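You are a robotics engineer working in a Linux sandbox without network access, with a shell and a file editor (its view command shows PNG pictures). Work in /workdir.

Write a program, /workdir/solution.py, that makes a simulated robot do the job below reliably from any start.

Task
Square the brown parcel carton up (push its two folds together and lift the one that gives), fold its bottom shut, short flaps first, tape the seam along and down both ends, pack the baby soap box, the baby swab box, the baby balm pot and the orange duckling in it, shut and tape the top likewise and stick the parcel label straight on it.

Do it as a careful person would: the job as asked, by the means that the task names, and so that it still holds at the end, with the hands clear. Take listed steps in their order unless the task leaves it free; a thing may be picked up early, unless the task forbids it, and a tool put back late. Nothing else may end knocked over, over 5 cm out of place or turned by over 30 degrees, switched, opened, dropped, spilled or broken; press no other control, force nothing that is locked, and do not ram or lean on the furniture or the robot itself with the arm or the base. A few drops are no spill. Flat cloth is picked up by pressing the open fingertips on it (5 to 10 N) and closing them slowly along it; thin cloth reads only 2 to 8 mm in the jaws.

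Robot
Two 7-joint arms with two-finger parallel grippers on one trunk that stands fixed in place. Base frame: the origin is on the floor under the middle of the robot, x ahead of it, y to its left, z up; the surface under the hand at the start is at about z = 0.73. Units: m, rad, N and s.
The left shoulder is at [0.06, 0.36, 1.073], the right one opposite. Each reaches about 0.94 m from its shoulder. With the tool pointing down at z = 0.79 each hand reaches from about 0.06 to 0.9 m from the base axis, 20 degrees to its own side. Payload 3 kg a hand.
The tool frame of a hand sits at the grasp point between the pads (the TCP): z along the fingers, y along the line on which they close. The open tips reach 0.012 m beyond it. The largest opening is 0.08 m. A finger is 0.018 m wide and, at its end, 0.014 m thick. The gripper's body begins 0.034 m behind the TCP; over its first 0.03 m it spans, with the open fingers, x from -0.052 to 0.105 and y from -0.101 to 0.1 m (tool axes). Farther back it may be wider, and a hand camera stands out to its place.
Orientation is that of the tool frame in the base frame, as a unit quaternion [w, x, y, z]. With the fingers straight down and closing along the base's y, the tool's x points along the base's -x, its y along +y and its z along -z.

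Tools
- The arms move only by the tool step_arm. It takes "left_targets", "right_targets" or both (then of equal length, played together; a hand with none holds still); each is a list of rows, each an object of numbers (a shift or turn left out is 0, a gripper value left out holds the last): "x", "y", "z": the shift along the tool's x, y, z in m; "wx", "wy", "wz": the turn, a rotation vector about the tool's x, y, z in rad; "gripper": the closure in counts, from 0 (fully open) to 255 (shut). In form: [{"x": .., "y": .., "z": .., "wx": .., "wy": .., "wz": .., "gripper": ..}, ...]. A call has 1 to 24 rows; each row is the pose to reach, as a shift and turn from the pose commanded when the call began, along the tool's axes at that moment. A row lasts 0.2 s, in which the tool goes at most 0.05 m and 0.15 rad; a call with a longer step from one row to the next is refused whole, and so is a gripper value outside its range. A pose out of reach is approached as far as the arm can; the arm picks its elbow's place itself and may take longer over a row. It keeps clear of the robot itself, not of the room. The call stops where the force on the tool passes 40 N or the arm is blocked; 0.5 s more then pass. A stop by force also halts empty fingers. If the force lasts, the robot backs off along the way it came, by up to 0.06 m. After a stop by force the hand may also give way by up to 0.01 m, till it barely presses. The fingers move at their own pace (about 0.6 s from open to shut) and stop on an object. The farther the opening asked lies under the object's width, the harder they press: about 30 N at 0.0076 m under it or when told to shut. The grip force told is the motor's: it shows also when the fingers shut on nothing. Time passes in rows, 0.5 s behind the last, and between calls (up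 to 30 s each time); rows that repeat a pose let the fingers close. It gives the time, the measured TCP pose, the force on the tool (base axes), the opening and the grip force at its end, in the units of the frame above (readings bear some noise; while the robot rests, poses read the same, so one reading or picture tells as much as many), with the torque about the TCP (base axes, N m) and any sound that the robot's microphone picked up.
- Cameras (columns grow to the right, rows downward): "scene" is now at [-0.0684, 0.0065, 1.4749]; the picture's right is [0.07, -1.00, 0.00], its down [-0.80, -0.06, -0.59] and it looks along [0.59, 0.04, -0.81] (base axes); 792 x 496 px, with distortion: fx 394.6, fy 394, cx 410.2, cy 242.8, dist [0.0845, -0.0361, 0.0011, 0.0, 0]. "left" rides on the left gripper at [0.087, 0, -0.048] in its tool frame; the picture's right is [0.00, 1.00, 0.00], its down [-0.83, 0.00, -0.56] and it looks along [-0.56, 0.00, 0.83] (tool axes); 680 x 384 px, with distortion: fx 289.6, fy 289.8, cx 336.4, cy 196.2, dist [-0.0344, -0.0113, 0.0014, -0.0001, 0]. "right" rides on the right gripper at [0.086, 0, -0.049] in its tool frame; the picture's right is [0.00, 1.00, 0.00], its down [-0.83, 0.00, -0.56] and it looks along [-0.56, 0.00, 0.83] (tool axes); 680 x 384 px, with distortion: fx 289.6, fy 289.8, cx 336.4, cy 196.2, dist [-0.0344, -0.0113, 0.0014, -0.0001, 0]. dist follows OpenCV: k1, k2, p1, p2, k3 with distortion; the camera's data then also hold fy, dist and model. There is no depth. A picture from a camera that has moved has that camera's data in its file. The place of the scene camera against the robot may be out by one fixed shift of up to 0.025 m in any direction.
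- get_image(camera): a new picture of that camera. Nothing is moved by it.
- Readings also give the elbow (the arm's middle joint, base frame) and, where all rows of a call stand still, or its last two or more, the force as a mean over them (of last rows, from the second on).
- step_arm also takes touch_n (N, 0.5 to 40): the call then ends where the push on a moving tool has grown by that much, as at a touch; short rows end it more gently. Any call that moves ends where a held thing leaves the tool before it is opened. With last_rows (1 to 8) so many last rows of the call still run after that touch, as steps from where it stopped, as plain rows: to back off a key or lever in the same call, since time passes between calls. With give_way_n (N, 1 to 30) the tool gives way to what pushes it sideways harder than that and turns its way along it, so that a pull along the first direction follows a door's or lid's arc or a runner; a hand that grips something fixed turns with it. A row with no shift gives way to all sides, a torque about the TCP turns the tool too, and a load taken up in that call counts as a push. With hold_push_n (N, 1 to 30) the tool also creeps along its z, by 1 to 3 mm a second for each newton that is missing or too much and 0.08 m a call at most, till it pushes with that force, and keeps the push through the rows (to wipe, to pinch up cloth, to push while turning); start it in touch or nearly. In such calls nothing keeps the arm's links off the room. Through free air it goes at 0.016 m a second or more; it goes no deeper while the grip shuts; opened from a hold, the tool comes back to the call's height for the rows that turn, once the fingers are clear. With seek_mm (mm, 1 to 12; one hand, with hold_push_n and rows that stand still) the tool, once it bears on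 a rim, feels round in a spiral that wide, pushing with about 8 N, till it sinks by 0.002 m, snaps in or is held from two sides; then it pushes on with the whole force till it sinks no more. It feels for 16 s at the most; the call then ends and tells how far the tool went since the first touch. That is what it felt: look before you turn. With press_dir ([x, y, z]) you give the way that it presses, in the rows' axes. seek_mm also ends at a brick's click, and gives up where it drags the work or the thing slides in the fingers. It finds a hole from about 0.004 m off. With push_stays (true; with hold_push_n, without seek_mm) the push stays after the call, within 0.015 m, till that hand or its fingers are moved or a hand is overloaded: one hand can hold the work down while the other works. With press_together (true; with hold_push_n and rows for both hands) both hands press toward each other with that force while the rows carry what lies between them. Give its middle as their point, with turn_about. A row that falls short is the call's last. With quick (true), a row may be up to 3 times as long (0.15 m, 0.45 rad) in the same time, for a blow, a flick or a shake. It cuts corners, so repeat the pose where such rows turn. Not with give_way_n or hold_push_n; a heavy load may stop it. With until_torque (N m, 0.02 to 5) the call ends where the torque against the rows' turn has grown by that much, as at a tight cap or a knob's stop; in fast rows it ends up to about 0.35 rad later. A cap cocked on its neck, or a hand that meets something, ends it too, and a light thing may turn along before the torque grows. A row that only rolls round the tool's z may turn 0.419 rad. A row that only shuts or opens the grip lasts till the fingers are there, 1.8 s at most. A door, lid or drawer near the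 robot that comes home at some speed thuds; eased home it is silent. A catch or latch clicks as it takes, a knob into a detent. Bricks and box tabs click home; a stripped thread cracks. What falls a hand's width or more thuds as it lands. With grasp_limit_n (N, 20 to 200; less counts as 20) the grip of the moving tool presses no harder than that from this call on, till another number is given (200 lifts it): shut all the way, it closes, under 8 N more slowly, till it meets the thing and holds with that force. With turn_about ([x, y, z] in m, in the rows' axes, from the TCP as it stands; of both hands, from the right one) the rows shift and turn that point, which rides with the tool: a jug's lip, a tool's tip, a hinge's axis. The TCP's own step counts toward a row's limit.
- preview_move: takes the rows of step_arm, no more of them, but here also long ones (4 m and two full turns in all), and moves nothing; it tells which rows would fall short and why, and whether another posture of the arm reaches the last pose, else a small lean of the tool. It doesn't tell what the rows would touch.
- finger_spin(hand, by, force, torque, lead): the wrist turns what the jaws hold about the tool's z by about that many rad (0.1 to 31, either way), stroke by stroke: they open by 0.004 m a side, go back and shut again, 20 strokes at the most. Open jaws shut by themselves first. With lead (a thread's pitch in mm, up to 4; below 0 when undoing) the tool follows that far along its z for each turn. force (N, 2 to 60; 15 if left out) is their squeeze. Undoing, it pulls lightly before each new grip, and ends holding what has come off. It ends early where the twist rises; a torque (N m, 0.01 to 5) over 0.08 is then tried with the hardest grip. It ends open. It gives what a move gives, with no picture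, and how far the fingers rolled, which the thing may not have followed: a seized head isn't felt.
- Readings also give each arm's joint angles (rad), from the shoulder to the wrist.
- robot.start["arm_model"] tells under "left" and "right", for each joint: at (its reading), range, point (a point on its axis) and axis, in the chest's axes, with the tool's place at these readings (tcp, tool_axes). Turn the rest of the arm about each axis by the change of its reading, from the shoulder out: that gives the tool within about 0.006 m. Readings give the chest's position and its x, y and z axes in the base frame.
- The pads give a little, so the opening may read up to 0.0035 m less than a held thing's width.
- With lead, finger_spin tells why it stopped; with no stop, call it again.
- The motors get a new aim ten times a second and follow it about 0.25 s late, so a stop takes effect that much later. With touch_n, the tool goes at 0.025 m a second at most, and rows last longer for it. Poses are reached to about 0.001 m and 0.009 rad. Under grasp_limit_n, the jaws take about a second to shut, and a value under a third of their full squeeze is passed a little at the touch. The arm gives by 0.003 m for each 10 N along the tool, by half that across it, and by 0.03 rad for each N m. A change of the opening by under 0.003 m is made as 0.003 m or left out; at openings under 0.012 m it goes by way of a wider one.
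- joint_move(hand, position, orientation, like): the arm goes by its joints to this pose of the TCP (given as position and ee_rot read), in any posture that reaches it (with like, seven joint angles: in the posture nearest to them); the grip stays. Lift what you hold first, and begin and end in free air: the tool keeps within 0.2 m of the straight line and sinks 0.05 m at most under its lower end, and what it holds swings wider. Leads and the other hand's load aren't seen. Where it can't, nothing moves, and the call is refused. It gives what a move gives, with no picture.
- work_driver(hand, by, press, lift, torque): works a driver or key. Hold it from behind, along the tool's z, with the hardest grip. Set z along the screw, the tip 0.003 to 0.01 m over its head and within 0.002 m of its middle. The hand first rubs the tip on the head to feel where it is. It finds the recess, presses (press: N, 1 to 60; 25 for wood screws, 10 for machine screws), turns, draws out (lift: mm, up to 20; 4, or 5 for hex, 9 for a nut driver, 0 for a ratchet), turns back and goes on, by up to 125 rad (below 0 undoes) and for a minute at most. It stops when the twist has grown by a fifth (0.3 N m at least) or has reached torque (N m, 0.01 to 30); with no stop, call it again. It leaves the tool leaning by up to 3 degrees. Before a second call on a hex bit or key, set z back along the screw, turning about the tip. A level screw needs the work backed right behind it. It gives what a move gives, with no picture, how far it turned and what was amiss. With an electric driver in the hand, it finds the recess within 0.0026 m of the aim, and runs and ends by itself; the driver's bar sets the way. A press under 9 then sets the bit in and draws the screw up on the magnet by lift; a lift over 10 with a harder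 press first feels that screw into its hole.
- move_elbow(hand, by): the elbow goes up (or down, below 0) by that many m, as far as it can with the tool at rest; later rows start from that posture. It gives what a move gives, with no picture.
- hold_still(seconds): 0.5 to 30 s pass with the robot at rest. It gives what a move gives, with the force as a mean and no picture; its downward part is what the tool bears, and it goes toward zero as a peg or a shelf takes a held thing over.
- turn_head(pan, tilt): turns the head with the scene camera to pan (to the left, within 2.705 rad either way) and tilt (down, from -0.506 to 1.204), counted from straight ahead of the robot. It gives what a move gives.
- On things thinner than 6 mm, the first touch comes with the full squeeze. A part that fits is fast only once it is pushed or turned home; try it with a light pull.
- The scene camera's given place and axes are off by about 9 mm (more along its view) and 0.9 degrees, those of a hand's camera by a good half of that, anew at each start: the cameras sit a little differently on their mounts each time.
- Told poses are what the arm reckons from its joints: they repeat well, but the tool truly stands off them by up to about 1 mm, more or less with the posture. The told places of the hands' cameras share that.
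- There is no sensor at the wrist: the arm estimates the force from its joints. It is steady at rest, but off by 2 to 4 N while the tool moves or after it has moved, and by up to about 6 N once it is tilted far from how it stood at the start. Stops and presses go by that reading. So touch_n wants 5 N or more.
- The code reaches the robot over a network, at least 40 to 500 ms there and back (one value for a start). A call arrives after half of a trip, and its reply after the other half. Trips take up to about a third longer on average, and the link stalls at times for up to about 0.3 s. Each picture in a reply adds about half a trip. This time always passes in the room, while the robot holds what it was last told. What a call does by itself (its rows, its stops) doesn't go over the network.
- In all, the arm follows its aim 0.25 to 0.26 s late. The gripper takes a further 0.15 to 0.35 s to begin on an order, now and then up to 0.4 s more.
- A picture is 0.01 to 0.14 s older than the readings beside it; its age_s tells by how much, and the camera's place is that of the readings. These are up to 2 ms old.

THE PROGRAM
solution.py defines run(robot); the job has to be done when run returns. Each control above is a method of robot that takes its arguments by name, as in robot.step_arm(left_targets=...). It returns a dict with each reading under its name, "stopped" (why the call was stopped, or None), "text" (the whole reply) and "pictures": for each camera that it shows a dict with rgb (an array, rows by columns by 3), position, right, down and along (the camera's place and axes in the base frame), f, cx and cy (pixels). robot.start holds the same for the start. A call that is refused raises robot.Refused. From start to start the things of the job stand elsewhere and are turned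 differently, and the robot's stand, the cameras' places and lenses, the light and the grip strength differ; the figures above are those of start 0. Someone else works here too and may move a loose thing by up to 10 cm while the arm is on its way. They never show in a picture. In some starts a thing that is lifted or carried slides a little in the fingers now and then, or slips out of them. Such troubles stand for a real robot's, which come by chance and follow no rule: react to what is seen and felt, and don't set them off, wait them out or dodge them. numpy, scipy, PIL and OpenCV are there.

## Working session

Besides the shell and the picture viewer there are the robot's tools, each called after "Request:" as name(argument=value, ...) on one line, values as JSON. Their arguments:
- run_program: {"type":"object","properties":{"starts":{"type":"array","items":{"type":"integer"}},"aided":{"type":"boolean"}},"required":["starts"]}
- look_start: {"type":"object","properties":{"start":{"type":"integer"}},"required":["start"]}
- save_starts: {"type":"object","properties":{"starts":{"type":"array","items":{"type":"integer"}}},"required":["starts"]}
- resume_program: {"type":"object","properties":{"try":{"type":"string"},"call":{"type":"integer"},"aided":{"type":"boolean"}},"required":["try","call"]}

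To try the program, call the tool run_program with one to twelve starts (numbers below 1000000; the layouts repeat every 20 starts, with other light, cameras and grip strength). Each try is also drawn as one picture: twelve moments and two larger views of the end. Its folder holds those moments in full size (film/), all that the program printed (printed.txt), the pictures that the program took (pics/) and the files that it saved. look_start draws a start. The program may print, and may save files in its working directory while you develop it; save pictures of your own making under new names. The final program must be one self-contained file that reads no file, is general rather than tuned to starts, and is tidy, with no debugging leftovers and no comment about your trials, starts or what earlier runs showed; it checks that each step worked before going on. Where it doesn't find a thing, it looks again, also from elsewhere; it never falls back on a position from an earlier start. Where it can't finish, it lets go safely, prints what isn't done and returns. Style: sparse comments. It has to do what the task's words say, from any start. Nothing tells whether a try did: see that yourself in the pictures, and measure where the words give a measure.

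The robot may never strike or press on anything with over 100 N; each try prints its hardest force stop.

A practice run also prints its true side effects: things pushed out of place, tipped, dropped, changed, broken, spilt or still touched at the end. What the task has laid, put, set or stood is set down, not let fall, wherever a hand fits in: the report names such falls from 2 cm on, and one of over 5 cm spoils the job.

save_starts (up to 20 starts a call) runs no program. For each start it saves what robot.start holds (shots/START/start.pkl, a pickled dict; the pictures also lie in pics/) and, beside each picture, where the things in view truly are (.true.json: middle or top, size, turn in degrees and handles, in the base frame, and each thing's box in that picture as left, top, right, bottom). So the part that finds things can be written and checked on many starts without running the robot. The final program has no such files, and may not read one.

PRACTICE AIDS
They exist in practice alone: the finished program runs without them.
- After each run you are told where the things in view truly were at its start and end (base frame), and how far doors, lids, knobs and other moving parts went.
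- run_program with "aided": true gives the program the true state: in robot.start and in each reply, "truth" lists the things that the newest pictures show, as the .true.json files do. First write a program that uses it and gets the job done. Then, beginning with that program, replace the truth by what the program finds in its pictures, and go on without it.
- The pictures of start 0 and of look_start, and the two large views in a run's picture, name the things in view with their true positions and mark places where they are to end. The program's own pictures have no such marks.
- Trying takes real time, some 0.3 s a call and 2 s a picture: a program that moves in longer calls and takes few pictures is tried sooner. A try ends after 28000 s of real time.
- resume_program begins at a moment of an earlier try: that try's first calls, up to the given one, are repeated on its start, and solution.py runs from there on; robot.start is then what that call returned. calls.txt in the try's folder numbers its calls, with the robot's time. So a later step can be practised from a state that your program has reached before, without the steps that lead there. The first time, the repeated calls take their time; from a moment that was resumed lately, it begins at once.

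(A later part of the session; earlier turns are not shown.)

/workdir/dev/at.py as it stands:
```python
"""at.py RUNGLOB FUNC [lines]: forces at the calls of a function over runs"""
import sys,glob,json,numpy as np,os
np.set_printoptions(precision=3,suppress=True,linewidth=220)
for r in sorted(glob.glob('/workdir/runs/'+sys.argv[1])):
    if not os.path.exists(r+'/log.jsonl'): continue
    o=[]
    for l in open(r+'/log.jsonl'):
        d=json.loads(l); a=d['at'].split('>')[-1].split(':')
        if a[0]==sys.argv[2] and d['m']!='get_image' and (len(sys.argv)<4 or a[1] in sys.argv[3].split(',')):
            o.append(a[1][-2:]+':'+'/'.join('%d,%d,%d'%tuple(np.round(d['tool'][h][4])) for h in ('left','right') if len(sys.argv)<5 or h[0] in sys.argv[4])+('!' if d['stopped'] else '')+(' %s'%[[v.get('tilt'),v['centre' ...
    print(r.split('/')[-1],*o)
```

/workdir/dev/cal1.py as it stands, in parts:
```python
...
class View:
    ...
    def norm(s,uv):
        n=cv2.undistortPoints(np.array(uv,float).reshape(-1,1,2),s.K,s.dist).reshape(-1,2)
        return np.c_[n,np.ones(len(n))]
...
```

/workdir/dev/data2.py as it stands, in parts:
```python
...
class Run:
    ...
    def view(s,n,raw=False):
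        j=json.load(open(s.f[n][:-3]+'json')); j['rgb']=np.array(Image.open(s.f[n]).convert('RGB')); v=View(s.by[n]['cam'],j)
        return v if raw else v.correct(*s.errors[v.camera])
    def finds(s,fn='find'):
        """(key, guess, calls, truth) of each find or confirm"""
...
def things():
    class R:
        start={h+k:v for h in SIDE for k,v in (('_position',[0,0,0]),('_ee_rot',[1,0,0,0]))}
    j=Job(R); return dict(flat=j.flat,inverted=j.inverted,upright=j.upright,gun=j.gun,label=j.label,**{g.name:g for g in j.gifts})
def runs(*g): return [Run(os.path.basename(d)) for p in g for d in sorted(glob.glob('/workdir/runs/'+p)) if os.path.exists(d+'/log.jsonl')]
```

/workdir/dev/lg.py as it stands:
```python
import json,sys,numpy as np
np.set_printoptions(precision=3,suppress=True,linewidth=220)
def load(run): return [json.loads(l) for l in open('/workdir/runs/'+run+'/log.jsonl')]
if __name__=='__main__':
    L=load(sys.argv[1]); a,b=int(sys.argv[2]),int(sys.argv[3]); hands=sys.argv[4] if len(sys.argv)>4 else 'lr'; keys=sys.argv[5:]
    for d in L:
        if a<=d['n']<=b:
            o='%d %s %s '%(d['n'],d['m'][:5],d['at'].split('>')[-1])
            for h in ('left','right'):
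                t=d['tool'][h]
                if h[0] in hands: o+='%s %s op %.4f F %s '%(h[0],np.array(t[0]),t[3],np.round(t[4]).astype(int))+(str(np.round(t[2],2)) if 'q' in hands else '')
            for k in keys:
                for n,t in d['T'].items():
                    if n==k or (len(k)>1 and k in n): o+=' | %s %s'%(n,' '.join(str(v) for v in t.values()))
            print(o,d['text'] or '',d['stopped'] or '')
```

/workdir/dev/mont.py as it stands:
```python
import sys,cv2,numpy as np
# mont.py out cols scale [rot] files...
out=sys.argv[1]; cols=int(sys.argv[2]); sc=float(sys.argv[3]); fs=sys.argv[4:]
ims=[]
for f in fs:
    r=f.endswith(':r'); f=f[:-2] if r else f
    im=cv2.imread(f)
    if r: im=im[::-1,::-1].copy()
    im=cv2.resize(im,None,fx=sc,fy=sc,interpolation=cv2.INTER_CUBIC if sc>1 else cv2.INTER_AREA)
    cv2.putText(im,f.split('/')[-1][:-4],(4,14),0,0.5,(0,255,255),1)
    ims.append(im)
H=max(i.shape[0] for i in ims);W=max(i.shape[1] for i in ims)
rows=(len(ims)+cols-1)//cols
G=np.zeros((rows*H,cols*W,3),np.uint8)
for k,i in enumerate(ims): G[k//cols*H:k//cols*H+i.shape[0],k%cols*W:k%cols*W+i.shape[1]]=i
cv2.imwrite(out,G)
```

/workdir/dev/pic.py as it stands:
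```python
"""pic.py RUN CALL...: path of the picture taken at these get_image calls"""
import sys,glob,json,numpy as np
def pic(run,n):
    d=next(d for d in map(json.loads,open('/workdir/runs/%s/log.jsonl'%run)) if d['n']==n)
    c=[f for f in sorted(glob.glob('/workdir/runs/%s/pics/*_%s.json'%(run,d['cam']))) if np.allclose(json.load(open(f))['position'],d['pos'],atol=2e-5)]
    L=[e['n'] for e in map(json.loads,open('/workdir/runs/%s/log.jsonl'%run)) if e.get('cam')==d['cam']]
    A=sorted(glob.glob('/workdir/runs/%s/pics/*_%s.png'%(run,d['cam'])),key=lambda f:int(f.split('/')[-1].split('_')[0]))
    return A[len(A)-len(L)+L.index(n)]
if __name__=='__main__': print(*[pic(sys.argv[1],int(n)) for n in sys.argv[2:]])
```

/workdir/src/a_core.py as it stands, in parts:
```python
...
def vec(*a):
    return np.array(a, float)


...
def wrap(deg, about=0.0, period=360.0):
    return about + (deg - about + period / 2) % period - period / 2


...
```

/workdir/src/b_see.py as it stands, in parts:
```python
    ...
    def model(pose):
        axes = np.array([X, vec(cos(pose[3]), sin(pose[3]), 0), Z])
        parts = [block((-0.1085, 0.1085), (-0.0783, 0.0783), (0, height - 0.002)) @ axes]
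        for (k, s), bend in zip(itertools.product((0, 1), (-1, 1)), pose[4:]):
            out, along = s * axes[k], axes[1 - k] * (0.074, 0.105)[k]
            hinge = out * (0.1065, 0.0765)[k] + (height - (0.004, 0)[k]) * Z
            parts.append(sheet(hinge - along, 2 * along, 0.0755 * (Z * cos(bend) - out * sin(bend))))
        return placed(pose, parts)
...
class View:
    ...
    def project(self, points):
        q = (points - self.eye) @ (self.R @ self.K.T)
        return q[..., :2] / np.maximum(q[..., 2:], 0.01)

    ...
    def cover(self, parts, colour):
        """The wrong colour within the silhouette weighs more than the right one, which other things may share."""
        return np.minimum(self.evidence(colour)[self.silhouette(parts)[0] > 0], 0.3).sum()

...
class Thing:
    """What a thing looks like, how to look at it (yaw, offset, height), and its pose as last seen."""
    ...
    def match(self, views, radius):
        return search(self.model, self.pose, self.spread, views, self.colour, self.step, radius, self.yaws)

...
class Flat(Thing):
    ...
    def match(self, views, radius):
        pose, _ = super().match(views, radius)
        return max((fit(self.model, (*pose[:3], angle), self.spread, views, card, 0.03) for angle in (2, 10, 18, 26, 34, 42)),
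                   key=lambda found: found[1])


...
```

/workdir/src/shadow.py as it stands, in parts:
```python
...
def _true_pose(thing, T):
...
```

```bash
cd /workdir; sed -n '/== 11/,/== 12.*522/p' runs/087_start68/full.txt | cut -c1-150; python3 dev/lg.py 087_start68 513 524 lr c | cut -c1-260; python3 dev/mont.py /tmp/m.png 2 1.0 $(python3 dev/pic.py 087_start61 491 493) $(python3 dev/pic.py 087_start68 531 533)
```

```text
== 11 fold the top shut call 460 t=900
  466 find carton 0.452 -0.240 270 91 -47 -41 -44 -41 err 1 -2 -0 -0 -3 3 -2 2 tilt 91 share 0.72
  472 confirm carton 0.452 -0.240 270 91 -47 -41 -44 -41 err 1 -2 -0 -0 -3 3 -2 2 tilt 91
== 11 fold the top shut call 476 t=935
  483 find carton 0.452 -0.238 270 89 63 63 -45 -41 err 1 0 -0 -2 1 -1 -2 3 share 0.80
  489 confirm carton 0.452 -0.238 270 89 63 63 -45 -41 err 1 0 -0 -2 1 -1 -2 3
== 11 fold the top shut call 505 t=997
  512 find carton 0.456 -0.239 269 89 87 82 52 46 err -0 -1 1 -2 -0 -6 0 2 share 0.82
== 12 tape the top call 512 t=1012
  518 confirm carton 0.456 -0.239 269 89 87 82 52 46 err -0 -1 1 -2 -0 -6 0 2
== 12 tape the top call 522 t=1034
513 joint turn:1172 l [0.42 0.5  1.12] op 0.0000 F [-2  3 -3] r [ 0.573 -0.242  0.923] op 0.0802 F [1 0 0]  | c [0.533, -0.239, 0.788] -92.0 90  
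514 joint turn:1172 l [ 0.34  -0.236  0.923] op 0.0000 F [ 0  3 -2] r [ 0.572 -0.242  0.924] op 0.0802 F [ 0  0 -2]  | c [0.533, -0.239, 0.788] -92.0 90  
515 step_ turn:1172 l [ 0.341 -0.236  0.861] op 0.0802 F [ 0  2 -3] r [ 0.572 -0.241  0.862] op 0.0802 F [ 0  0 -1]  | c [0.533, -0.239, 0.788] -92.0 90  
516 get_i snap:675 l [ 0.341 -0.236  0.861] op 0.0802 F [ 0  2 -3] r [ 0.572 -0.241  0.862] op 0.0802 F [ 0  0 -1]  | c [0.533, -0.239, 0.788] -92.0 90  
517 get_i snap:675 l [ 0.341 -0.236  0.861] op 0.0802 F [ 0  2 -3] r [ 0.572 -0.241  0.862] op 0.0802 F [ 0  0 -1]  | c [0.533, -0.239, 0.788] -92.0 90  
518 get_i snap:675 l [ 0.341 -0.236  0.861] op 0.0802 F [ 0  2 -3] r [ 0.572 -0.241  0.862] op 0.0802 F [ 0  0 -1]  | c [0.533, -0.239, 0.788] -92.0 90  
519 step_ turn:1174 l [ 0.353 -0.236  0.821] op 0.0802 F [-1  2 -2] r [ 0.559 -0.241  0.822] op 0.0802 F [1 0 2]  | c [0.533, -0.239, 0.788] -92.0 90  
520 step_ turn:1176 l [ 0.366 -0.237  0.821] op 0.0802 F [-5  3 -1] r [ 0.547 -0.241  0.823] op 0.0802 F [6 0 0]  | c [0.534, -0.239, 0.788] -91.0 90  
521 step_ turn:1177 l [ 0.428 -0.089  0.821] op 0.0802 F [-5  6  0] r [ 0.518 -0.246  0.822] op 0.0802 F [ 5 -6  1]  | c [0.45, -0.27, 0.788] -150.0 90  
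522 step_ turn:1178 l [ 0.412 -0.063  0.901] op 0.0802 F [ 1  3 -1] r [ 0.533 -0.272  0.901] op 0.0802 F [ 0  1 -1]  | c [0.45, -0.27, 0.788] -150.0 90  
523 step_ look:682 l [ 0.412 -0.063  1.08 ] op 0.0802 F [ 0  4 -3] r [ 0.533 -0.272  0.901] op 0.0802 F [ 0  1 -1]  | c [0.45, -0.27, 0.788] -150.0 90  
524 joint look:682 l [0.419 0.5   1.12 ] op 0.0802 F [-1  1 -3] r [ 0.533 -0.272  0.901] op 0.0802 F [ 0  0 -1]  | c [0.45, -0.27, 0.788] -150.0 90  
```

View /tmp/m.png

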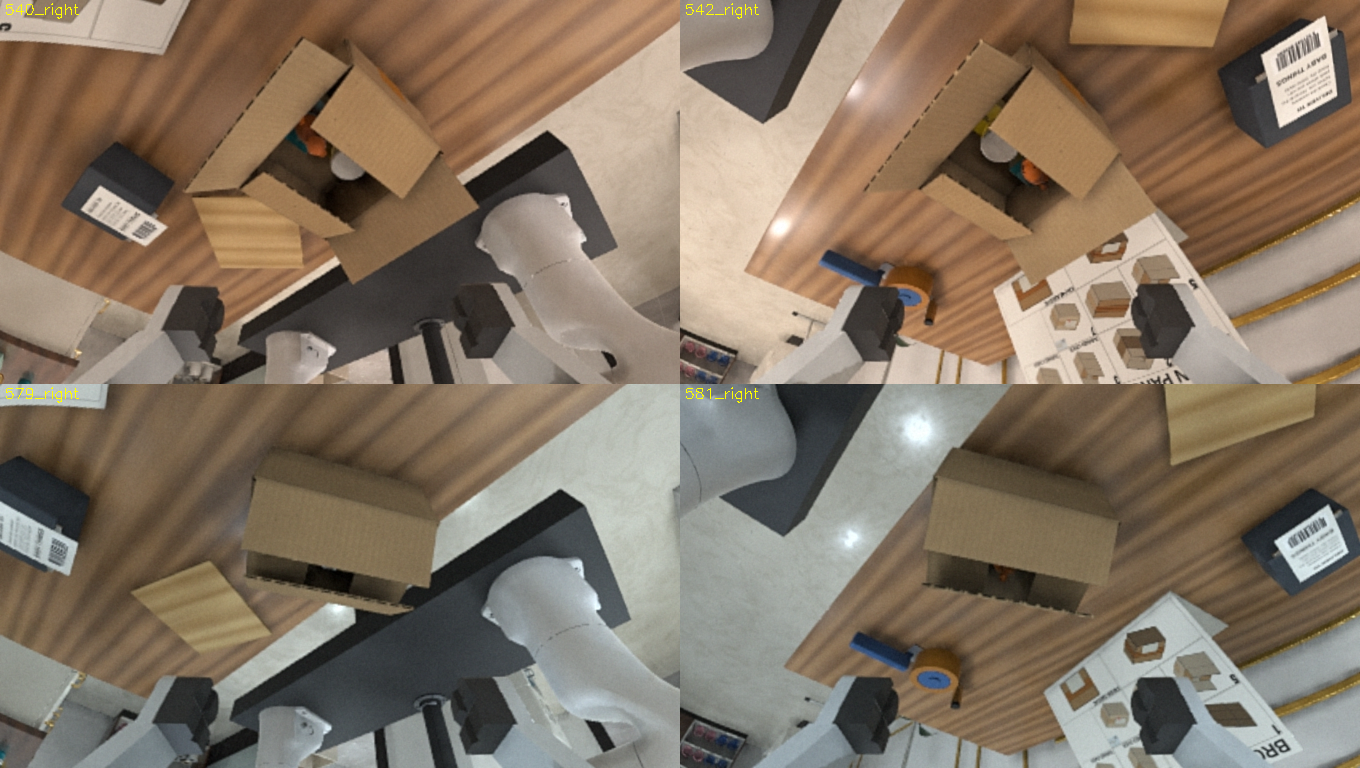

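```bash
cd /workdir; cat dev/x8.py; cat dev/data2.py; ls -d runs/0[78]*
```

```text
exec(open('/workdir/dev/data2.py').read())
from multiprocessing import Pool
def one(name):
    r=Run(name); o=[]; seen=set()
    for key,guess,ns,T in r.finds():
        if key not in('inverted','upright') or len(ns)<2: continue
        k=(key,*np.round(guess,0)[2:]); 
        if k in seen: continue
        seen.add(k)
        t=things()[key]; t.pose=vec(*guess); t.pose,sh=t.match([r.view(n) for n in ns[-2:]],0.12); tp=_true_pose(t,T)
        if tp is None: continue
        e=t.pose-tp; e[:2]*=1e3; e[2]=wrap(e[2],0,180); o.append((name,ns[-1],e,sh,t.pose))
    return o
if __name__=='__main__':
    A=sum(Pool(2).map(one,[r.name for r in runs(*sys.argv[1:])]),[]); E=np.array([a[2] for a in A])
    print(len(A),'rms',np.sqrt(np.nanmean(E**2,0)).round(1),'share min %.2f'%min(a[3] for a in A))
    for n,c,e,sh,p in A:
        if np.nanmax(abs(e)/vec(5,5,2.5,5,14,14,14,14))>1: print(n,c,e.round(0),p[4:].round(0),'%.2f'%sh)
import json,glob,pickle,os,sys,numpy as np
from PIL import Image
for f in ('a_core','b_see','c_job'): exec(compile(open('/workdir/src/%s.py'%f).read(),f,'exec'))
_s=open('/workdir/src/shadow.py').read(); exec(_s[_s.index('def _box_pose'):_s.index('def run(robot)')])
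np.set_printoptions(precision=3,suppress=True,linewidth=200)
class Run:
    def __init__(s,name):
        s.d='/workdir/runs/'+name; s.name=name; s.L=[json.loads(l) for l in open(s.d+'/log.jsonl')]
        st=sorted(glob.glob(s.d+'/state_*.pkl'),key=lambda f:int(f[:-4].split('_')[-1]))[-1]; s.state=pickle.load(open(st,'rb')); s.errors=s.state['errors']; s.f={}
        for c in CAMERAS:
            N=[e['n'] for e in s.L if e.get('cam')==c]; A=sorted(glob.glob(s.d+'/pics/*_%s.png'%c),key=lambda f:int(f.split('/')[-1].split('_')[0]))
            s.f.update(zip(N,A[len(A)-len(N):]))
        s.by={e['n']:e for e in s.L}
    def view(s,n,raw=False):
        j=json.load(open(s.f[n][:-3]+'json')); j['rgb']=np.array(Image.open(s.f[n]).convert('RGB')); v=View(s.by[n]['cam'],j)
        return v if raw else v.correct(*s.errors[v.camera])
    def finds(s,fn='find'):
        """(key, guess, calls, truth) of each find or confirm"""
        cur=None; T={}
        for e in s.L:
            T=dict(T,**e['T'])
            inside=(fn+':') in e['at'] and (fn!='find' or 'look' in e['at'])
            if e['m']=='get_image' and inside:
                if cur and cur[0:2]==tuple(e['tag']) and e['n']-cur[2][-1]<=5: cur[2].append(e['n']); cur[3].update(e['T'])
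                else:
                    if cur: yield cur
                    cur=(*e['tag'],[e['n']],dict(e['T']))
        if cur: yield cur
def things():
    class R:
        start={h+k:v for h in SIDE for k,v in (('_position',[0,0,0]),('_ee_rot',[1,0,0,0]))}
    j=Job(R); return dict(flat=j.flat,inverted=j.inverted,upright=j.upright,gun=j.gun,label=j.label,**{g.name:g for g in j.gifts})
def runs(*g): return [Run(os.path.basename(d)) for p in g for d in sorted(glob.glob('/workdir/runs/'+p)) if os.path.exists(d+'/log.jsonl')]
runs/070_start19
runs/071_start19
runs/072_start19
runs/073_start19
runs/074_start0
runs/074_start1
runs/074_start10
runs/074_start12
runs/074_start17
runs/074_start2
runs/075_start19
runs/075_start25
runs/076_start0
runs/076_start1
runs/076_start10
runs/076_start19
runs/077_start0
runs/078_start0
runs/079_start41
runs/079_start42
runs/079_start45
runs/079_start49
runs/079_start53
runs/079_start55
runs/079_start57
runs/079_start58
runs/080_start55
runs/081_start55
runs/082_start11
runs/083_start45
runs/084_start45
runs/085_start49
runs/086_start55
runs/087_start61
runs/087_start63
runs/087_start64
runs/087_start66
runs/087_start67
runs/087_start68
runs/087_start70
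runs/087_start71
```

```bash
cd /workdir; cat > dev/x9.py <<'E'
exec(open('/workdir/dev/data2.py').read())
from multiprocessing import Pool
B=np.arange(-70,91,4)
def tipedge(view,part):
    a,b=view.project(np.array([part[2:4].mean(0),part[6:8].mean(0)]))
    L=np.linalg.norm(b-a); n=(b-a)[::-1]*(1,-1)/L
    p=a+np.linspace(0.05,0.95,40)[:,None]*(b-a)
    P=p[:,None]+np.arange(-3,4)[:,None]*n
    g=np.log(ndimage.map_coordinates(view.value,[P[...,1],P[...,0]],order=1,mode='nearest')+8)
    s=abs(g[:,2:]-g[:,:-2])
    return L, np.minimum(s.max(1),0.15).mean()/0.15, np.minimum(s,0.15).mean(0).max()/0.15
def one(name):
    r=Run(name); o=[]; seen=set()
    for key,guess,ns,T in r.finds():
        if key not in('inverted','upright') or len(ns)<2: continue
        k=(key,*np.round(guess,0)[2:])
        if k in seen: continue
        seen.add(k)
        t=things()[key]; t.pose=vec(*guess); V=[r.view(n) for n in ns[-2:]]
        pose,sh=Thing.match(t,V,0.12)
        if abs(wrap(pose[2]-t.yaw))>90: pose=vec(*pose[:2],pose[2]+180,*pose[[3,5,4,7,6]])
        t.pose=pose; tp=_true_pose(t,T)
        if tp is None: continue
        for k in range(4,8):
            S=[]
            for b in B:
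                parts=t.model(np.r_[pose[:k],b,pose[k+1:]])
                S.append([[v.cover(parts,card),*tipedge(v,parts[k-3])] for v in V])
            o.append((name,ns[-1],key,k,pose[k],tp[k],tp[4:],np.array(S)))
    return o
if __name__=='__main__':
    A=sum(Pool(2).map(one,[r.name for r in runs(*sys.argv[1:])]),[]); pickle.dump(A,open('/tmp/x9.pkl','wb')); print(len(A))
E
time python3 dev/x9.py '074*' '079*' '087*'
```

```text
1268
real	1m7.651s
user	1m58.839s
sys	0m1.388s
```

```bash
cd /workdir; cat > /tmp/e.py <<'E'
import pickle,numpy as np
A=[a for a in pickle.load(open('/tmp/x9.pkl','rb')) if np.isfinite(a[5])]; B=np.arange(-70,91,4)
def ev(Wc,W,col,prior,P=3,show=False):
    bad=0;hid=0;E=[]
    for name,n,key,k,p,t,T,S in A:
        hidden=k<6 and np.nanmin(T[2:])>30
        p0=p if prior is None else prior
        sc=Wc*S[:,:,0].sum(1)+W*(S[:,:,1]*S[:,:,col]).sum(1)-P*abs(B-p0)
        e=B[np.argmax(sc)]-t
        if abs(e)>14:
            if hidden: hid+=1
            else: bad+=1
            if show and not hidden: print('  ',name,n,key,k,'prior %.0f true %.0f got %.0f'%(p0,t,t+e))
        elif not hidden: E.append(e)
    return bad,hid,round(float(np.std(E)),1)
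print(len(A))
for col in (2,3):
  for W in (0,3,6,12,24,50):
    print(col,W,[ev(1,W,col,pr) for pr in (None,0,60)],ev(1,W,col,None,8))
ev(1,12,3,None,show=True)
E
python3 /tmp/e.py
```

```text
1268
2 0 [(41, 1, 2.8), (115, 15, 2.8), (47, 5, 3.6)] (12, 1, 3.0)
2 3 [(11, 2, 2.2), (24, 30, 2.3), (19, 13, 2.3)] (7, 1, 2.3)
2 6 [(26, 13, 2.2), (72, 77, 2.1), (65, 35, 2.1)] (19, 3, 2.2)
2 12 [(109, 104, 2.1), (144, 167, 2.1), (129, 138, 2.1)] (88, 59, 2.1)
2 24 [(150, 182, 2.1), (152, 212, 2.1), (152, 195, 2.1)] (150, 155, 2.1)
2 50 [(154, 226, 2.1), (155, 235, 2.1), (155, 231, 2.1)] (153, 215, 2.2)
3 0 [(41, 1, 2.8), (115, 15, 2.8), (47, 5, 3.6)] (12, 1, 3.0)
3 3 [(12, 2, 2.3), (24, 23, 2.4), (22, 12, 2.4)] (9, 1, 2.3)
3 6 [(30, 9, 2.2), (63, 64, 2.2), (65, 27, 2.2)] (20, 2, 2.3)
3 12 [(105, 85, 2.2), (132, 144, 2.1), (126, 114, 2.1)] (83, 34, 2.2)
3 24 [(151, 157, 2.1), (153, 193, 2.1), (153, 171, 2.1)] (138, 132, 2.1)
3 50 [(155, 192, 2.2), (155, 219, 2.2), (157, 202, 2.2)] (155, 179, 2.2)
   079_start41 252 inverted 6 prior 94 true 90 got 46
   079_start41 252 inverted 7 prior 86 true 90 got 70
   079_start41 269 inverted 6 prior 97 true 90 got 70
   079_start41 269 inverted 7 prior 87 true 90 got 70
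   079_start41 280 inverted 6 prior 96 true 90 got 70
   079_start41 280 inverted 7 prior 87 true 90 got 70
   079_start42 239 inverted 6 prior 92 true 90 got 46
   079_start42 239 inverted 7 prior 85 true 90 got 46
   079_start42 260 inverted 7 prior 86 true 90 got 38
   079_start42 273 inverted 6 prior 87 true 90 got 70
   079_start42 273 inverted 7 prior 87 true 90 got 38
   079_start42 569 upright 6 prior 88 true 90 got 46
   079_start42 569 upright 7 prior 91 true 89 got 46
   079_start45 239 inverted 6 prior 91 true 90 got 46
   079_start45 239 inverted 7 prior 84 true 90 got 46
   079_start45 256 inverted 6 prior 86 true 90 got 70
   079_start45 256 inverted 7 prior 87 true 90 got 66
   079_start45 269 inverted 6 prior 83 true 90 got 70
   079_start45 269 inverted 7 prior 85 true 90 got 70
   079_start49 259 inverted 7 prior 82 true 90 got 70
   079_start49 276 inverted 6 prior 83 true 89 got 66
   079_start49 276 inverted 7 prior 83 true 90 got 66
   079_start49 289 inverted 7 prior 84 true 90 got 66
   079_start53 269 inverted 7 prior 83 true 90 got 70
   079_start53 540 upright 6 prior 61 true 52 got 70
   079_start53 592 upright 6 prior 82 true 90 got 70
   079_start53 669 upright 6 prior 88 true 90 got 34
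   079_start57 239 inverted 6 prior 87 true 90 got 74
   079_start57 239 inverted 7 prior 86 true 90 got 46
   079_start57 256 inverted 6 prior 87 true 90 got 70
   079_start57 269 inverted 6 prior 87 true 90 got 70
   079_start57 269 inverted 7 prior 85 true 90 got 38
   079_start57 573 upright 6 prior 89 true 90 got 70
   079_start57 573 upright 7 prior 93 true 90 got 46
   079_start58 239 inverted 6 prior 89 true 90 got 70
   079_start58 239 inverted 7 prior 84 true 90 got 70
   079_start58 256 inverted 6 prior 84 true 90 got 66
   079_start58 256 inverted 7 prior 84 true 90 got 66
   079_start58 269 inverted 6 prior 80 true 90 got 66
   079_start58 269 inverted 7 prior 88 true 90 got 34
   087_start61 257 inverted 7 prior 83 true 90 got 70
   087_start61 274 inverted 7 prior 85 true 90 got 38
   087_start61 285 inverted 6 prior 85 true 90 got 66
   087_start61 285 inverted 7 prior 86 true 90 got 38
   087_start63 243 inverted 6 prior 91 true 90 got 46
   087_start63 243 inverted 7 prior 85 true 90 got 70
   087_start63 260 inverted 6 prior 86 true 90 got 66
   087_start63 273 inverted 6 prior 87 true 90 got 66
   087_start63 273 inverted 7 prior 88 true 90 got 66
   087_start63 621 upright 6 prior 83 true 88 got 70
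   087_start63 700 upright 6 prior 86 true 88 got 34
   087_start64 257 inverted 6 prior 91 true 90 got 74
   087_start64 257 inverted 7 prior 82 true 90 got 46
   087_start64 274 inverted 6 prior 86 true 90 got 70
   087_start64 274 inverted 7 prior 86 true 90 got 66
   087_start64 287 inverted 6 prior 85 true 90 got 70
   087_start64 287 inverted 7 prior 86 true 90 got 66
   087_start64 612 upright 6 prior 85 true 90 got 66
   087_start64 628 upright 6 prior 89 true 90 got 66
   087_start66 244 inverted 7 prior 85 true 90 got 46
   087_start66 261 inverted 6 prior 83 true 90 got 70
   087_start66 261 inverted 7 prior 85 true 90 got 38
   087_start66 274 inverted 6 prior 83 true 90 got 70
   087_start66 274 inverted 7 prior 84 true 90 got 38
   087_start66 580 upright 6 prior 83 true 90 got 70
   087_start66 580 upright 7 prior 89 true 90 got 46
   087_start66 657 upright 6 prior 93 true 90 got 70
   087_start67 244 inverted 6 prior 94 true 90 got 74
   087_start67 244 inverted 7 prior 86 true 90 got 46
   087_start67 261 inverted 6 prior 86 true 90 got 70
   087_start67 261 inverted 7 prior 86 true 90 got 38
   087_start67 274 inverted 6 prior 85 true 90 got 70
   087_start67 274 inverted 7 prior 87 true 90 got 42
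   087_start67 581 upright 6 prior 82 true 90 got 70
   087_start67 581 upright 7 prior 93 true 90 got 46
   087_start67 660 upright 6 prior 87 true 90 got 70
   087_start68 244 inverted 7 prior 89 true 90 got 46
   087_start68 261 inverted 6 prior 85 true 90 got 70
   087_start68 261 inverted 7 prior 84 true 90 got 38
   087_start68 274 inverted 6 prior 84 true 90 got 70
   087_start68 274 inverted 7 prior 87 true 90 got 38
   087_start68 543 upright 6 prior 87 true 52 got 70
   087_start68 556 upright 6 prior 87 true 52 got 70
   087_start68 570 upright 6 prior 87 true 52 got 70
   087_start70 257 inverted 7 prior 85 true 90 got 46
   087_start70 274 inverted 6 prior 87 true 89 got 70
   087_start70 274 inverted 7 prior 94 true 90 got 38
   087_start70 285 inverted 6 prior 86 true 89 got 70
   087_start70 285 inverted 7 prior 92 true 90 got 42
   087_start70 552 upright 6 prior 62 true 53 got 70
   087_start70 604 upright 6 prior 87 true 90 got 46
   087_start70 604 upright 7 prior 90 true 90 got 46
   087_start70 641 upright 6 prior 89 true 90 got 34
   087_start70 685 upright 6 prior 87 true 90 got 74
   087_start71 244 inverted 6 prior 89 true 90 got 46
   087_start71 244 inverted 7 prior 87 true 90 got 46
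   087_start71 261 inverted 6 prior 89 true 90 got 70
   087_start71 261 inverted 7 prior 89 true 90 got 38
   087_start71 274 inverted 6 prior 89 true 90 got 70
   087_start71 274 inverted 7 prior 92 true 90 got 70
   087_start71 593 upright 6 prior 88 true 90 got 70
   087_start71 593 upright 7 prior 87 true 90 got 46
   087_start71 613 upright 6 prior 89 true 90 got 66
   087_start71 630 upright 6 prior 88 true 90 got 62
   087_start71 674 upright 6 prior 89 true 90 got 38
```

```bash
cd /workdir; cat >> /tmp/e.py <<'E'
E
sed -i '/^for col in/,$d' /tmp/e.py; cat >> /tmp/e.py <<'E'
def wrong(W,P):
    "expected folded/spread but it is not"
    out=[]
    for cond,p0 in ((lambda k,t,T:k<6 and t<20,63),(lambda k,t,T:k>=6 and t<20,48),(lambda k,t,T:abs(t)<10,-42),(lambda k,t,T:k>=6 and 35<t<62,90)):
        n=b=0
        for name,c,key,k,p,t,T,S in A:
            if cond(k,t,T):
                sc=S[:,:,0].sum(1)+W*(S[:,:,1]*S[:,:,2]).sum(1)-P*abs(B-p0); n+=1; b+=abs(B[np.argmax(sc)]-t)>14
        out.append('%d/%d'%(b,n))
    return out
for W in (0,2,3,4,5):
  for P in (4,6,8,12,16): print(W,P,ev(1,W,2,None,P),wrong(W,P))
ev(1,3,2,None,8,show=True)
E
python3 /tmp/e.py
```

```text
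1268
0 4 (28, 1, 3.0) ['0/270', '0/353', '0/210', '103/119']
0 6 (14, 1, 3.0) ['0/270', '0/353', '0/210', '117/119']
0 8 (12, 1, 3.0) ['0/270', '0/353', '0/210', '119/119']
0 12 (11, 1, 3.0) ['3/270', '0/353', '0/210', '119/119']
0 16 (11, 1, 3.0) ['58/270', '0/353', '0/210', '119/119']
2 4 (11, 2, 2.3) ['0/270', '0/353', '0/210', '38/119']
2 6 (11, 1, 2.3) ['0/270', '0/353', '0/210', '57/119']
2 8 (13, 1, 2.3) ['0/270', '0/353', '0/210', '85/119']
2 12 (13, 1, 2.4) ['0/270', '0/353', '0/210', '107/119']
2 16 (12, 1, 2.5) ['3/270', '0/353', '0/210', '119/119']
3 4 (10, 2, 2.3) ['0/270', '0/353', '0/210', '24/119']
3 6 (7, 2, 2.3) ['0/270', '0/353', '0/210', '44/119']
3 8 (7, 1, 2.3) ['0/270', '0/353', '0/210', '65/119']
3 12 (9, 1, 2.3) ['0/270', '0/353', '0/210', '90/119']
3 16 (12, 1, 2.3) ['0/270', '0/353', '0/210', '105/119']
4 4 (15, 4, 2.3) ['0/270', '0/353', '0/210', '21/119']
4 6 (8, 2, 2.3) ['0/270', '0/353', '0/210', '28/119']
4 8 (7, 2, 2.3) ['0/270', '0/353', '0/210', '49/119']
4 12 (8, 1, 2.4) ['0/270', '0/353', '0/210', '77/119']
4 16 (8, 1, 2.4) ['0/270', '0/353', '0/210', '92/119']
5 4 (17, 7, 2.2) ['0/270', '0/353', '0/210', '15/119']
5 6 (17, 3, 2.2) ['0/270', '0/353', '0/210', '20/119']
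5 8 (13, 2, 2.3) ['0/270', '0/353', '0/210', '38/119']
5 12 (9, 1, 2.4) ['0/270', '0/353', '0/210', '70/119']
5 16 (8, 1, 2.4) ['0/270', '0/353', '0/210', '81/119']
   079_start53 495 upright 5 prior 63 true 88 got 62
   079_start53 540 upright 6 prior 61 true 52 got 70
   087_start68 543 upright 6 prior 87 true 52 got 74
   087_start68 556 upright 6 prior 87 true 52 got 70
   087_start68 570 upright 6 prior 87 true 52 got 70
   087_start70 552 upright 6 prior 62 true 53 got 70
   087_start71 541 upright 7 prior 70 true 44 got 74
```

```bash
cd /workdir; python3 - <<'E'
import json
for r,key,a,b in (('079_start45','orange duckling',440,520),('087_start63','baby soap box',350,360)):
    L=[json.loads(l) for l in open('/workdir/runs/%s/log.jsonl'%r)]
    for l in L:
        if a<=l['n']<=b and l['m']!='get_image' and 'look' not in l['at'] and 'let_go' not in l['at']: print(l['n'],l['t'],l['at'][-30:],[round(x,3) for x in l['tool']['left'][0]],l['tool']['left'][3],l['T'].get(key),(l['stopped'] or '')[:60],l['text'])
E
sed -n 234p runs/087_start63/calls.txt | cut -c1-200; python3 - <<'E'
import json
L=[json.loads(l) for l in open('/workdir/runs/087_start63/log.jsonl')]
print([(l['n'],l['t'],l['text']) for l in L if l['n'] in (233,234,235)])
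E
```

```text
443 966.7 pack:1250 [0.502, 0.185, 1.0] 0.0798 {'centre': [0.476, 0.212, 0.761], 'yaw': 168.0, 'tilt': 0}  []
444 968.0 pack:1250 [0.477, 0.212, 1.0] 0.0798 {'centre': [0.476, 0.212, 0.761], 'yaw': 168.0, 'tilt': 0}  []
445 969.7 pack:1250 [0.476, 0.212, 0.812] 0.0537 {'centre': [0.476, 0.212, 0.761], 'yaw': 168.0, 'tilt': 0}  []
447 972.8 pack:1258 [0.477, 0.212, 0.767] 0.0537 {'centre': [0.476, 0.212, 0.761], 'yaw': 168.0, 'tilt': 0}  []
448 974.9 pack:1260 [0.478, 0.211, 0.769] 0.035 {'centre': [0.476, 0.212, 0.761], 'yaw': 166.0, 'tilt': 1}  []
449 976.1 pack:1268 [0.477, 0.211, 0.818] 0.026 {'centre': [0.474, 0.214, 0.761], 'yaw': 153.0, 'tilt': 0} stopped in row 2 (left hand): the held thing left the tool;  []
466 1014.1 pack:1250 [0.502, 0.187, 1.0] 0.0798 {'centre': [0.474, 0.214, 0.761], 'yaw': 153.0, 'tilt': 0}  []
467 1015.2 pack:1250 [0.475, 0.214, 1.0] 0.0798 {'centre': [0.474, 0.214, 0.761], 'yaw': 153.0, 'tilt': 0}  []
468 1017.0 pack:1250 [0.475, 0.214, 0.811] 0.0548 {'centre': [0.474, 0.214, 0.761], 'yaw': 153.0, 'tilt': 0}  []
470 1020.0 pack:1258 [0.474, 0.214, 0.766] 0.0548 {'centre': [0.474, 0.214, 0.761], 'yaw': 153.0, 'tilt': 0}  []
471 1022.0 pack:1260 [0.475, 0.214, 0.766] 0.0385 {'centre': [0.474, 0.214, 0.761], 'yaw': 153.0, 'tilt': 0}  []
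472 1024.3 pack:1268 [0.475, 0.214, 1.0] 0.0385 {'centre': [0.474, 0.214, 0.995], 'yaw': 153.0, 'tilt': 0}  []
473 1027.8 pack:1268 [0.485, -0.012, 1.0] 0.0305 {'centre': [0.42, 0.171, 0.772], 'yaw': -68.0, 'tilt': 45} stopped in row 15 (left hand): the held thing left the tool; ['heard: thud']
350 688.6 pack:1312>take:1347 [0.331, 0.265, 0.813] 0.0641 {'centre': [0.328, 0.264, 0.754], 'yaw': 49.0, 'tilt': 0}  []
352 689.5 pack:1312>take:1354 [0.331, 0.267, 0.808] 0.0641 {'centre': [0.328, 0.264, 0.754], 'yaw': 49.0, 'tilt': 0}  []
353 691.6 pack:1312>take:1355 [0.331, 0.267, 0.768] 0.0641 {'centre': [0.328, 0.264, 0.754], 'yaw': 49.0, 'tilt': 0}  []
354 693.4 pack:1312>take:1358 [0.331, 0.267, 0.768] 0.0518 {'centre': [0.328, 0.264, 0.754], 'yaw': 49.0, 'tilt': 0}  []
355 695.2 pack:1318 [0.331, 0.267, 0.863] 0.0286 {'centre': [0.328, 0.264, 0.754], 'yaw': 48.0, 'tilt': 0} stopped in row 4 (left hand): the held thing left the tool;  []
234 452.1 s step_arm
[(233, 447.5, []), (234, 452.1, []), (235, 453.1, [])]
```

```bash
cd /workdir; python3 - <<'E'
import json,glob,numpy as np
for d in sorted(glob.glob('runs/087_*')):
    L=[json.loads(l) for l in open(d+'/log.jsonl')]; o=[]
    for i,l in enumerate(L):
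        if l['at'].endswith('release:1367') :
            F=lambda e:np.round(e['tool']['left'][4]).astype(int).tolist()
            o.append('%s>%s%s'%(F(L[i-1]),F(l),'T' if l['stopped'] else ''))
    print(d[-2:],*o)
E
python3 dev/at.py '087*' turn 2>&1 | head -20 | cut -c1-250
```

```text
61 [2, -2, -3]>[3, -2, -2] [0, -3, 3]>[-1, -4, 2] [1, -1, -3]>[0, -1, -4] [-2, -4, 1]>[-1, -4, 2]
63 [1, 1, 0]>[2, 1, 1] [0, -2, -1]>[-1, -1, -1] [2, 0, 0]>[2, -1, -2] [2, 0, -1]>[2, 1, 0]
64 [1, -2, -1]>[1, -1, 2] [1, 0, 2]>[0, 3, 2] [0, -2, 3]>[1, 0, 2] [-1, 2, 3]>[0, 2, 1]
66 [3, -1, 0]>[4, -1, 1] [3, -2, 0]>[3, 0, 1] [3, 0, 0]>[3, -1, 1] [2, 0, 0]>[2, -2, 0]
67 [1, 2, 0]>[1, 3, 2] [1, 1, 1]>[0, -1, 2] [1, 2, 0]>[1, 3, 4] [0, 2, 2]>[1, 1, 0]
68 [0, 2, -3]>[-2, 2, -3] [0, 2, -2]>[-1, 3, -1] [-1, 3, -2]>[0, 2, -3] [-1, 3, -2]>[-1, 3, 1]
70 [-1, -3, 1]>[0, -3, -1] [0, -2, 2]>[-1, -1, 2] [-1, -2, 1]>[-1, -3, 1] [-2, -1, 1]>[0, -2, 1]
71 [0, 2, 1]>[1, 1, 2] [2, 1, 3]>[2, 1, 3] [1, 2, 2]>[1, 2, 2] [1, 0, 3]>[2, 0, 4]
087_start61 72:2,-2,-2/-1,0,0 72:0,-2,2/-1,0,0 72:-2,-3,2/-1,0,0 74:-1,-4,0/-2,0,-1 76:-5,-5,0/4,-1,-2 77:-3,1,0/2,-4,0 78:1,-3,-1/-2,0,-1 72:0,-3,-1/-1,2,-1 72:0,-3,0/-2,1,-1 72:-1,-2,1/-1,0,1 74:1,-3,1/-1,0,0 76:-3,7,1/3,-10,0 77:0,7,-1/0,-9,-1 78:
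087_start63 72:1,-1,0/0,1,-2 72:2,-1,1/1,0,-1 72:1,0,0/1,2,-1 74:1,-2,-1/1,1,0 76:-5,-1,0/6,2,0 77:-3,4,1/2,-4,-2 78:0,-3,0/0,1,-1 72:1,0,1/0,2,-2 72:1,0,0/0,1,-1 72:0,2,1/0,1,0 74:0,0,2/1,1,-1 76:-5,8,0/6,-9,0 77:0,11,1/0,-11,0 78:1,0,-1/1,0,-3 72:2
087_start64 72:0,0,2/1,-1,0 72:2,2,2/2,-2,-1 72:0,2,1/2,-1,-1 74:1,1,2/2,-1,0 76:-6,1,0/8,0,-1 77:-4,7,2/7,-7,-2 78:1,1,-1/1,-2,-2 72:0,0,1/2,0,0 72:1,1,0/2,0,0 72:0,2,0/2,0,-1 74:1,2,2/1,-1,0 76:-6,11,2/7,-11,-2 77:-1,12,1/4,-11,-2 78:-1,1,0/2,0,-3 
087_start66 72:2,0,1/0,0,-1 72:2,0,0/1,0,0 72:3,0,1/0,0,0 74:2,0,2/0,-1,0 76:-4,1,1/5,0,0 77:0,4,1/3,-4,0 78:3,-2,0/0,-1,-1 72:3,-1,0/1,0,0 72:3,0,0/0,-1,-1 72:3,0,2/1,-1,-1 74:3,0,1/-1,-1,0 76:-2,8,1/5,-9,-1 77:1,11,0/1,-11,-1 78:3,-1,-1/-1,0,-2 72:
087_start67 72:0,2,1/1,1,1 72:0,1,0/1,0,1 72:0,0,0/-1,-1,1 74:0,-1,2/1,-1,1 76:-6,1,-1/7,-1,1 77:-5,4,0/3,-2,1 78:1,2,0/1,1,1 72:0,0,-1/0,1,2 72:0,3,1/0,2,2 72:0,0,2/1,1,2 74:1,1,2/1,1,3 76:-5,9,0/6,-7,2 77:0,9,1/0,-10,1 78:0,0,1/0,0,1 72:1,1,0/1,-1,
087_start68 72:0,1,-1/1,1,0 72:0,3,0/1,0,-1 72:0,1,-1/1,0,1 74:-2,4,1/1,0,0 76:-6,2,-1/7,0,-1 77:-1,7,-2/3,-5,-1 78:0,1,-1/-1,0,-2 72:1,3,-4/-2,2,0 72:0,3,1/-1,2,-2 72:1,2,-1/0,1,-1 74:0,2,0/-2,-1,0 76:-4,10,0/5,-10,-2 77:-1,11,-2/0,-9,-1 78:0,1,-3/-
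087_start70 72:1,-2,0/-1,1,0 72:0,0,1/-1,1,-1 72:-1,-2,-1/1,2,0 74:0,-1,0/2,-1,1 76:-4,-2,1/6,1,0 77:-2,2,0/3,-5,1 78:1,-2,0/0,1,-1 72:0,-2,0/0,0,0 72:1,-1,0/1,0,1 72:-1,-1,1/-1,2,0 74:0,-2,1/0,2,1 76:-4,8,2/5,-8,0 77:0,8,1/1,-6,1 78:0,-2,1/-1,1,-1 7
087_start71 72:1,1,1/-2,-1,-2 72:2,0,0/-1,0,-1 72:2,0,1/0,-1,-2 74:1,1,1/0,-1,-1 76:-6,1,0/4,-1,-2 77:-3,4,0/2,-6,-2 78:1,0,0/0,0,-3 72:1,1,0/0,0,-2 72:2,1,1/-1,-2,-3 72:2,0,2/-1,0,-3 74:2,0,2/-2,0,-2 76:-4,10,1/4,-10,-2 77:1,12,1/-1,-11,-2 78:2,0,0/
```

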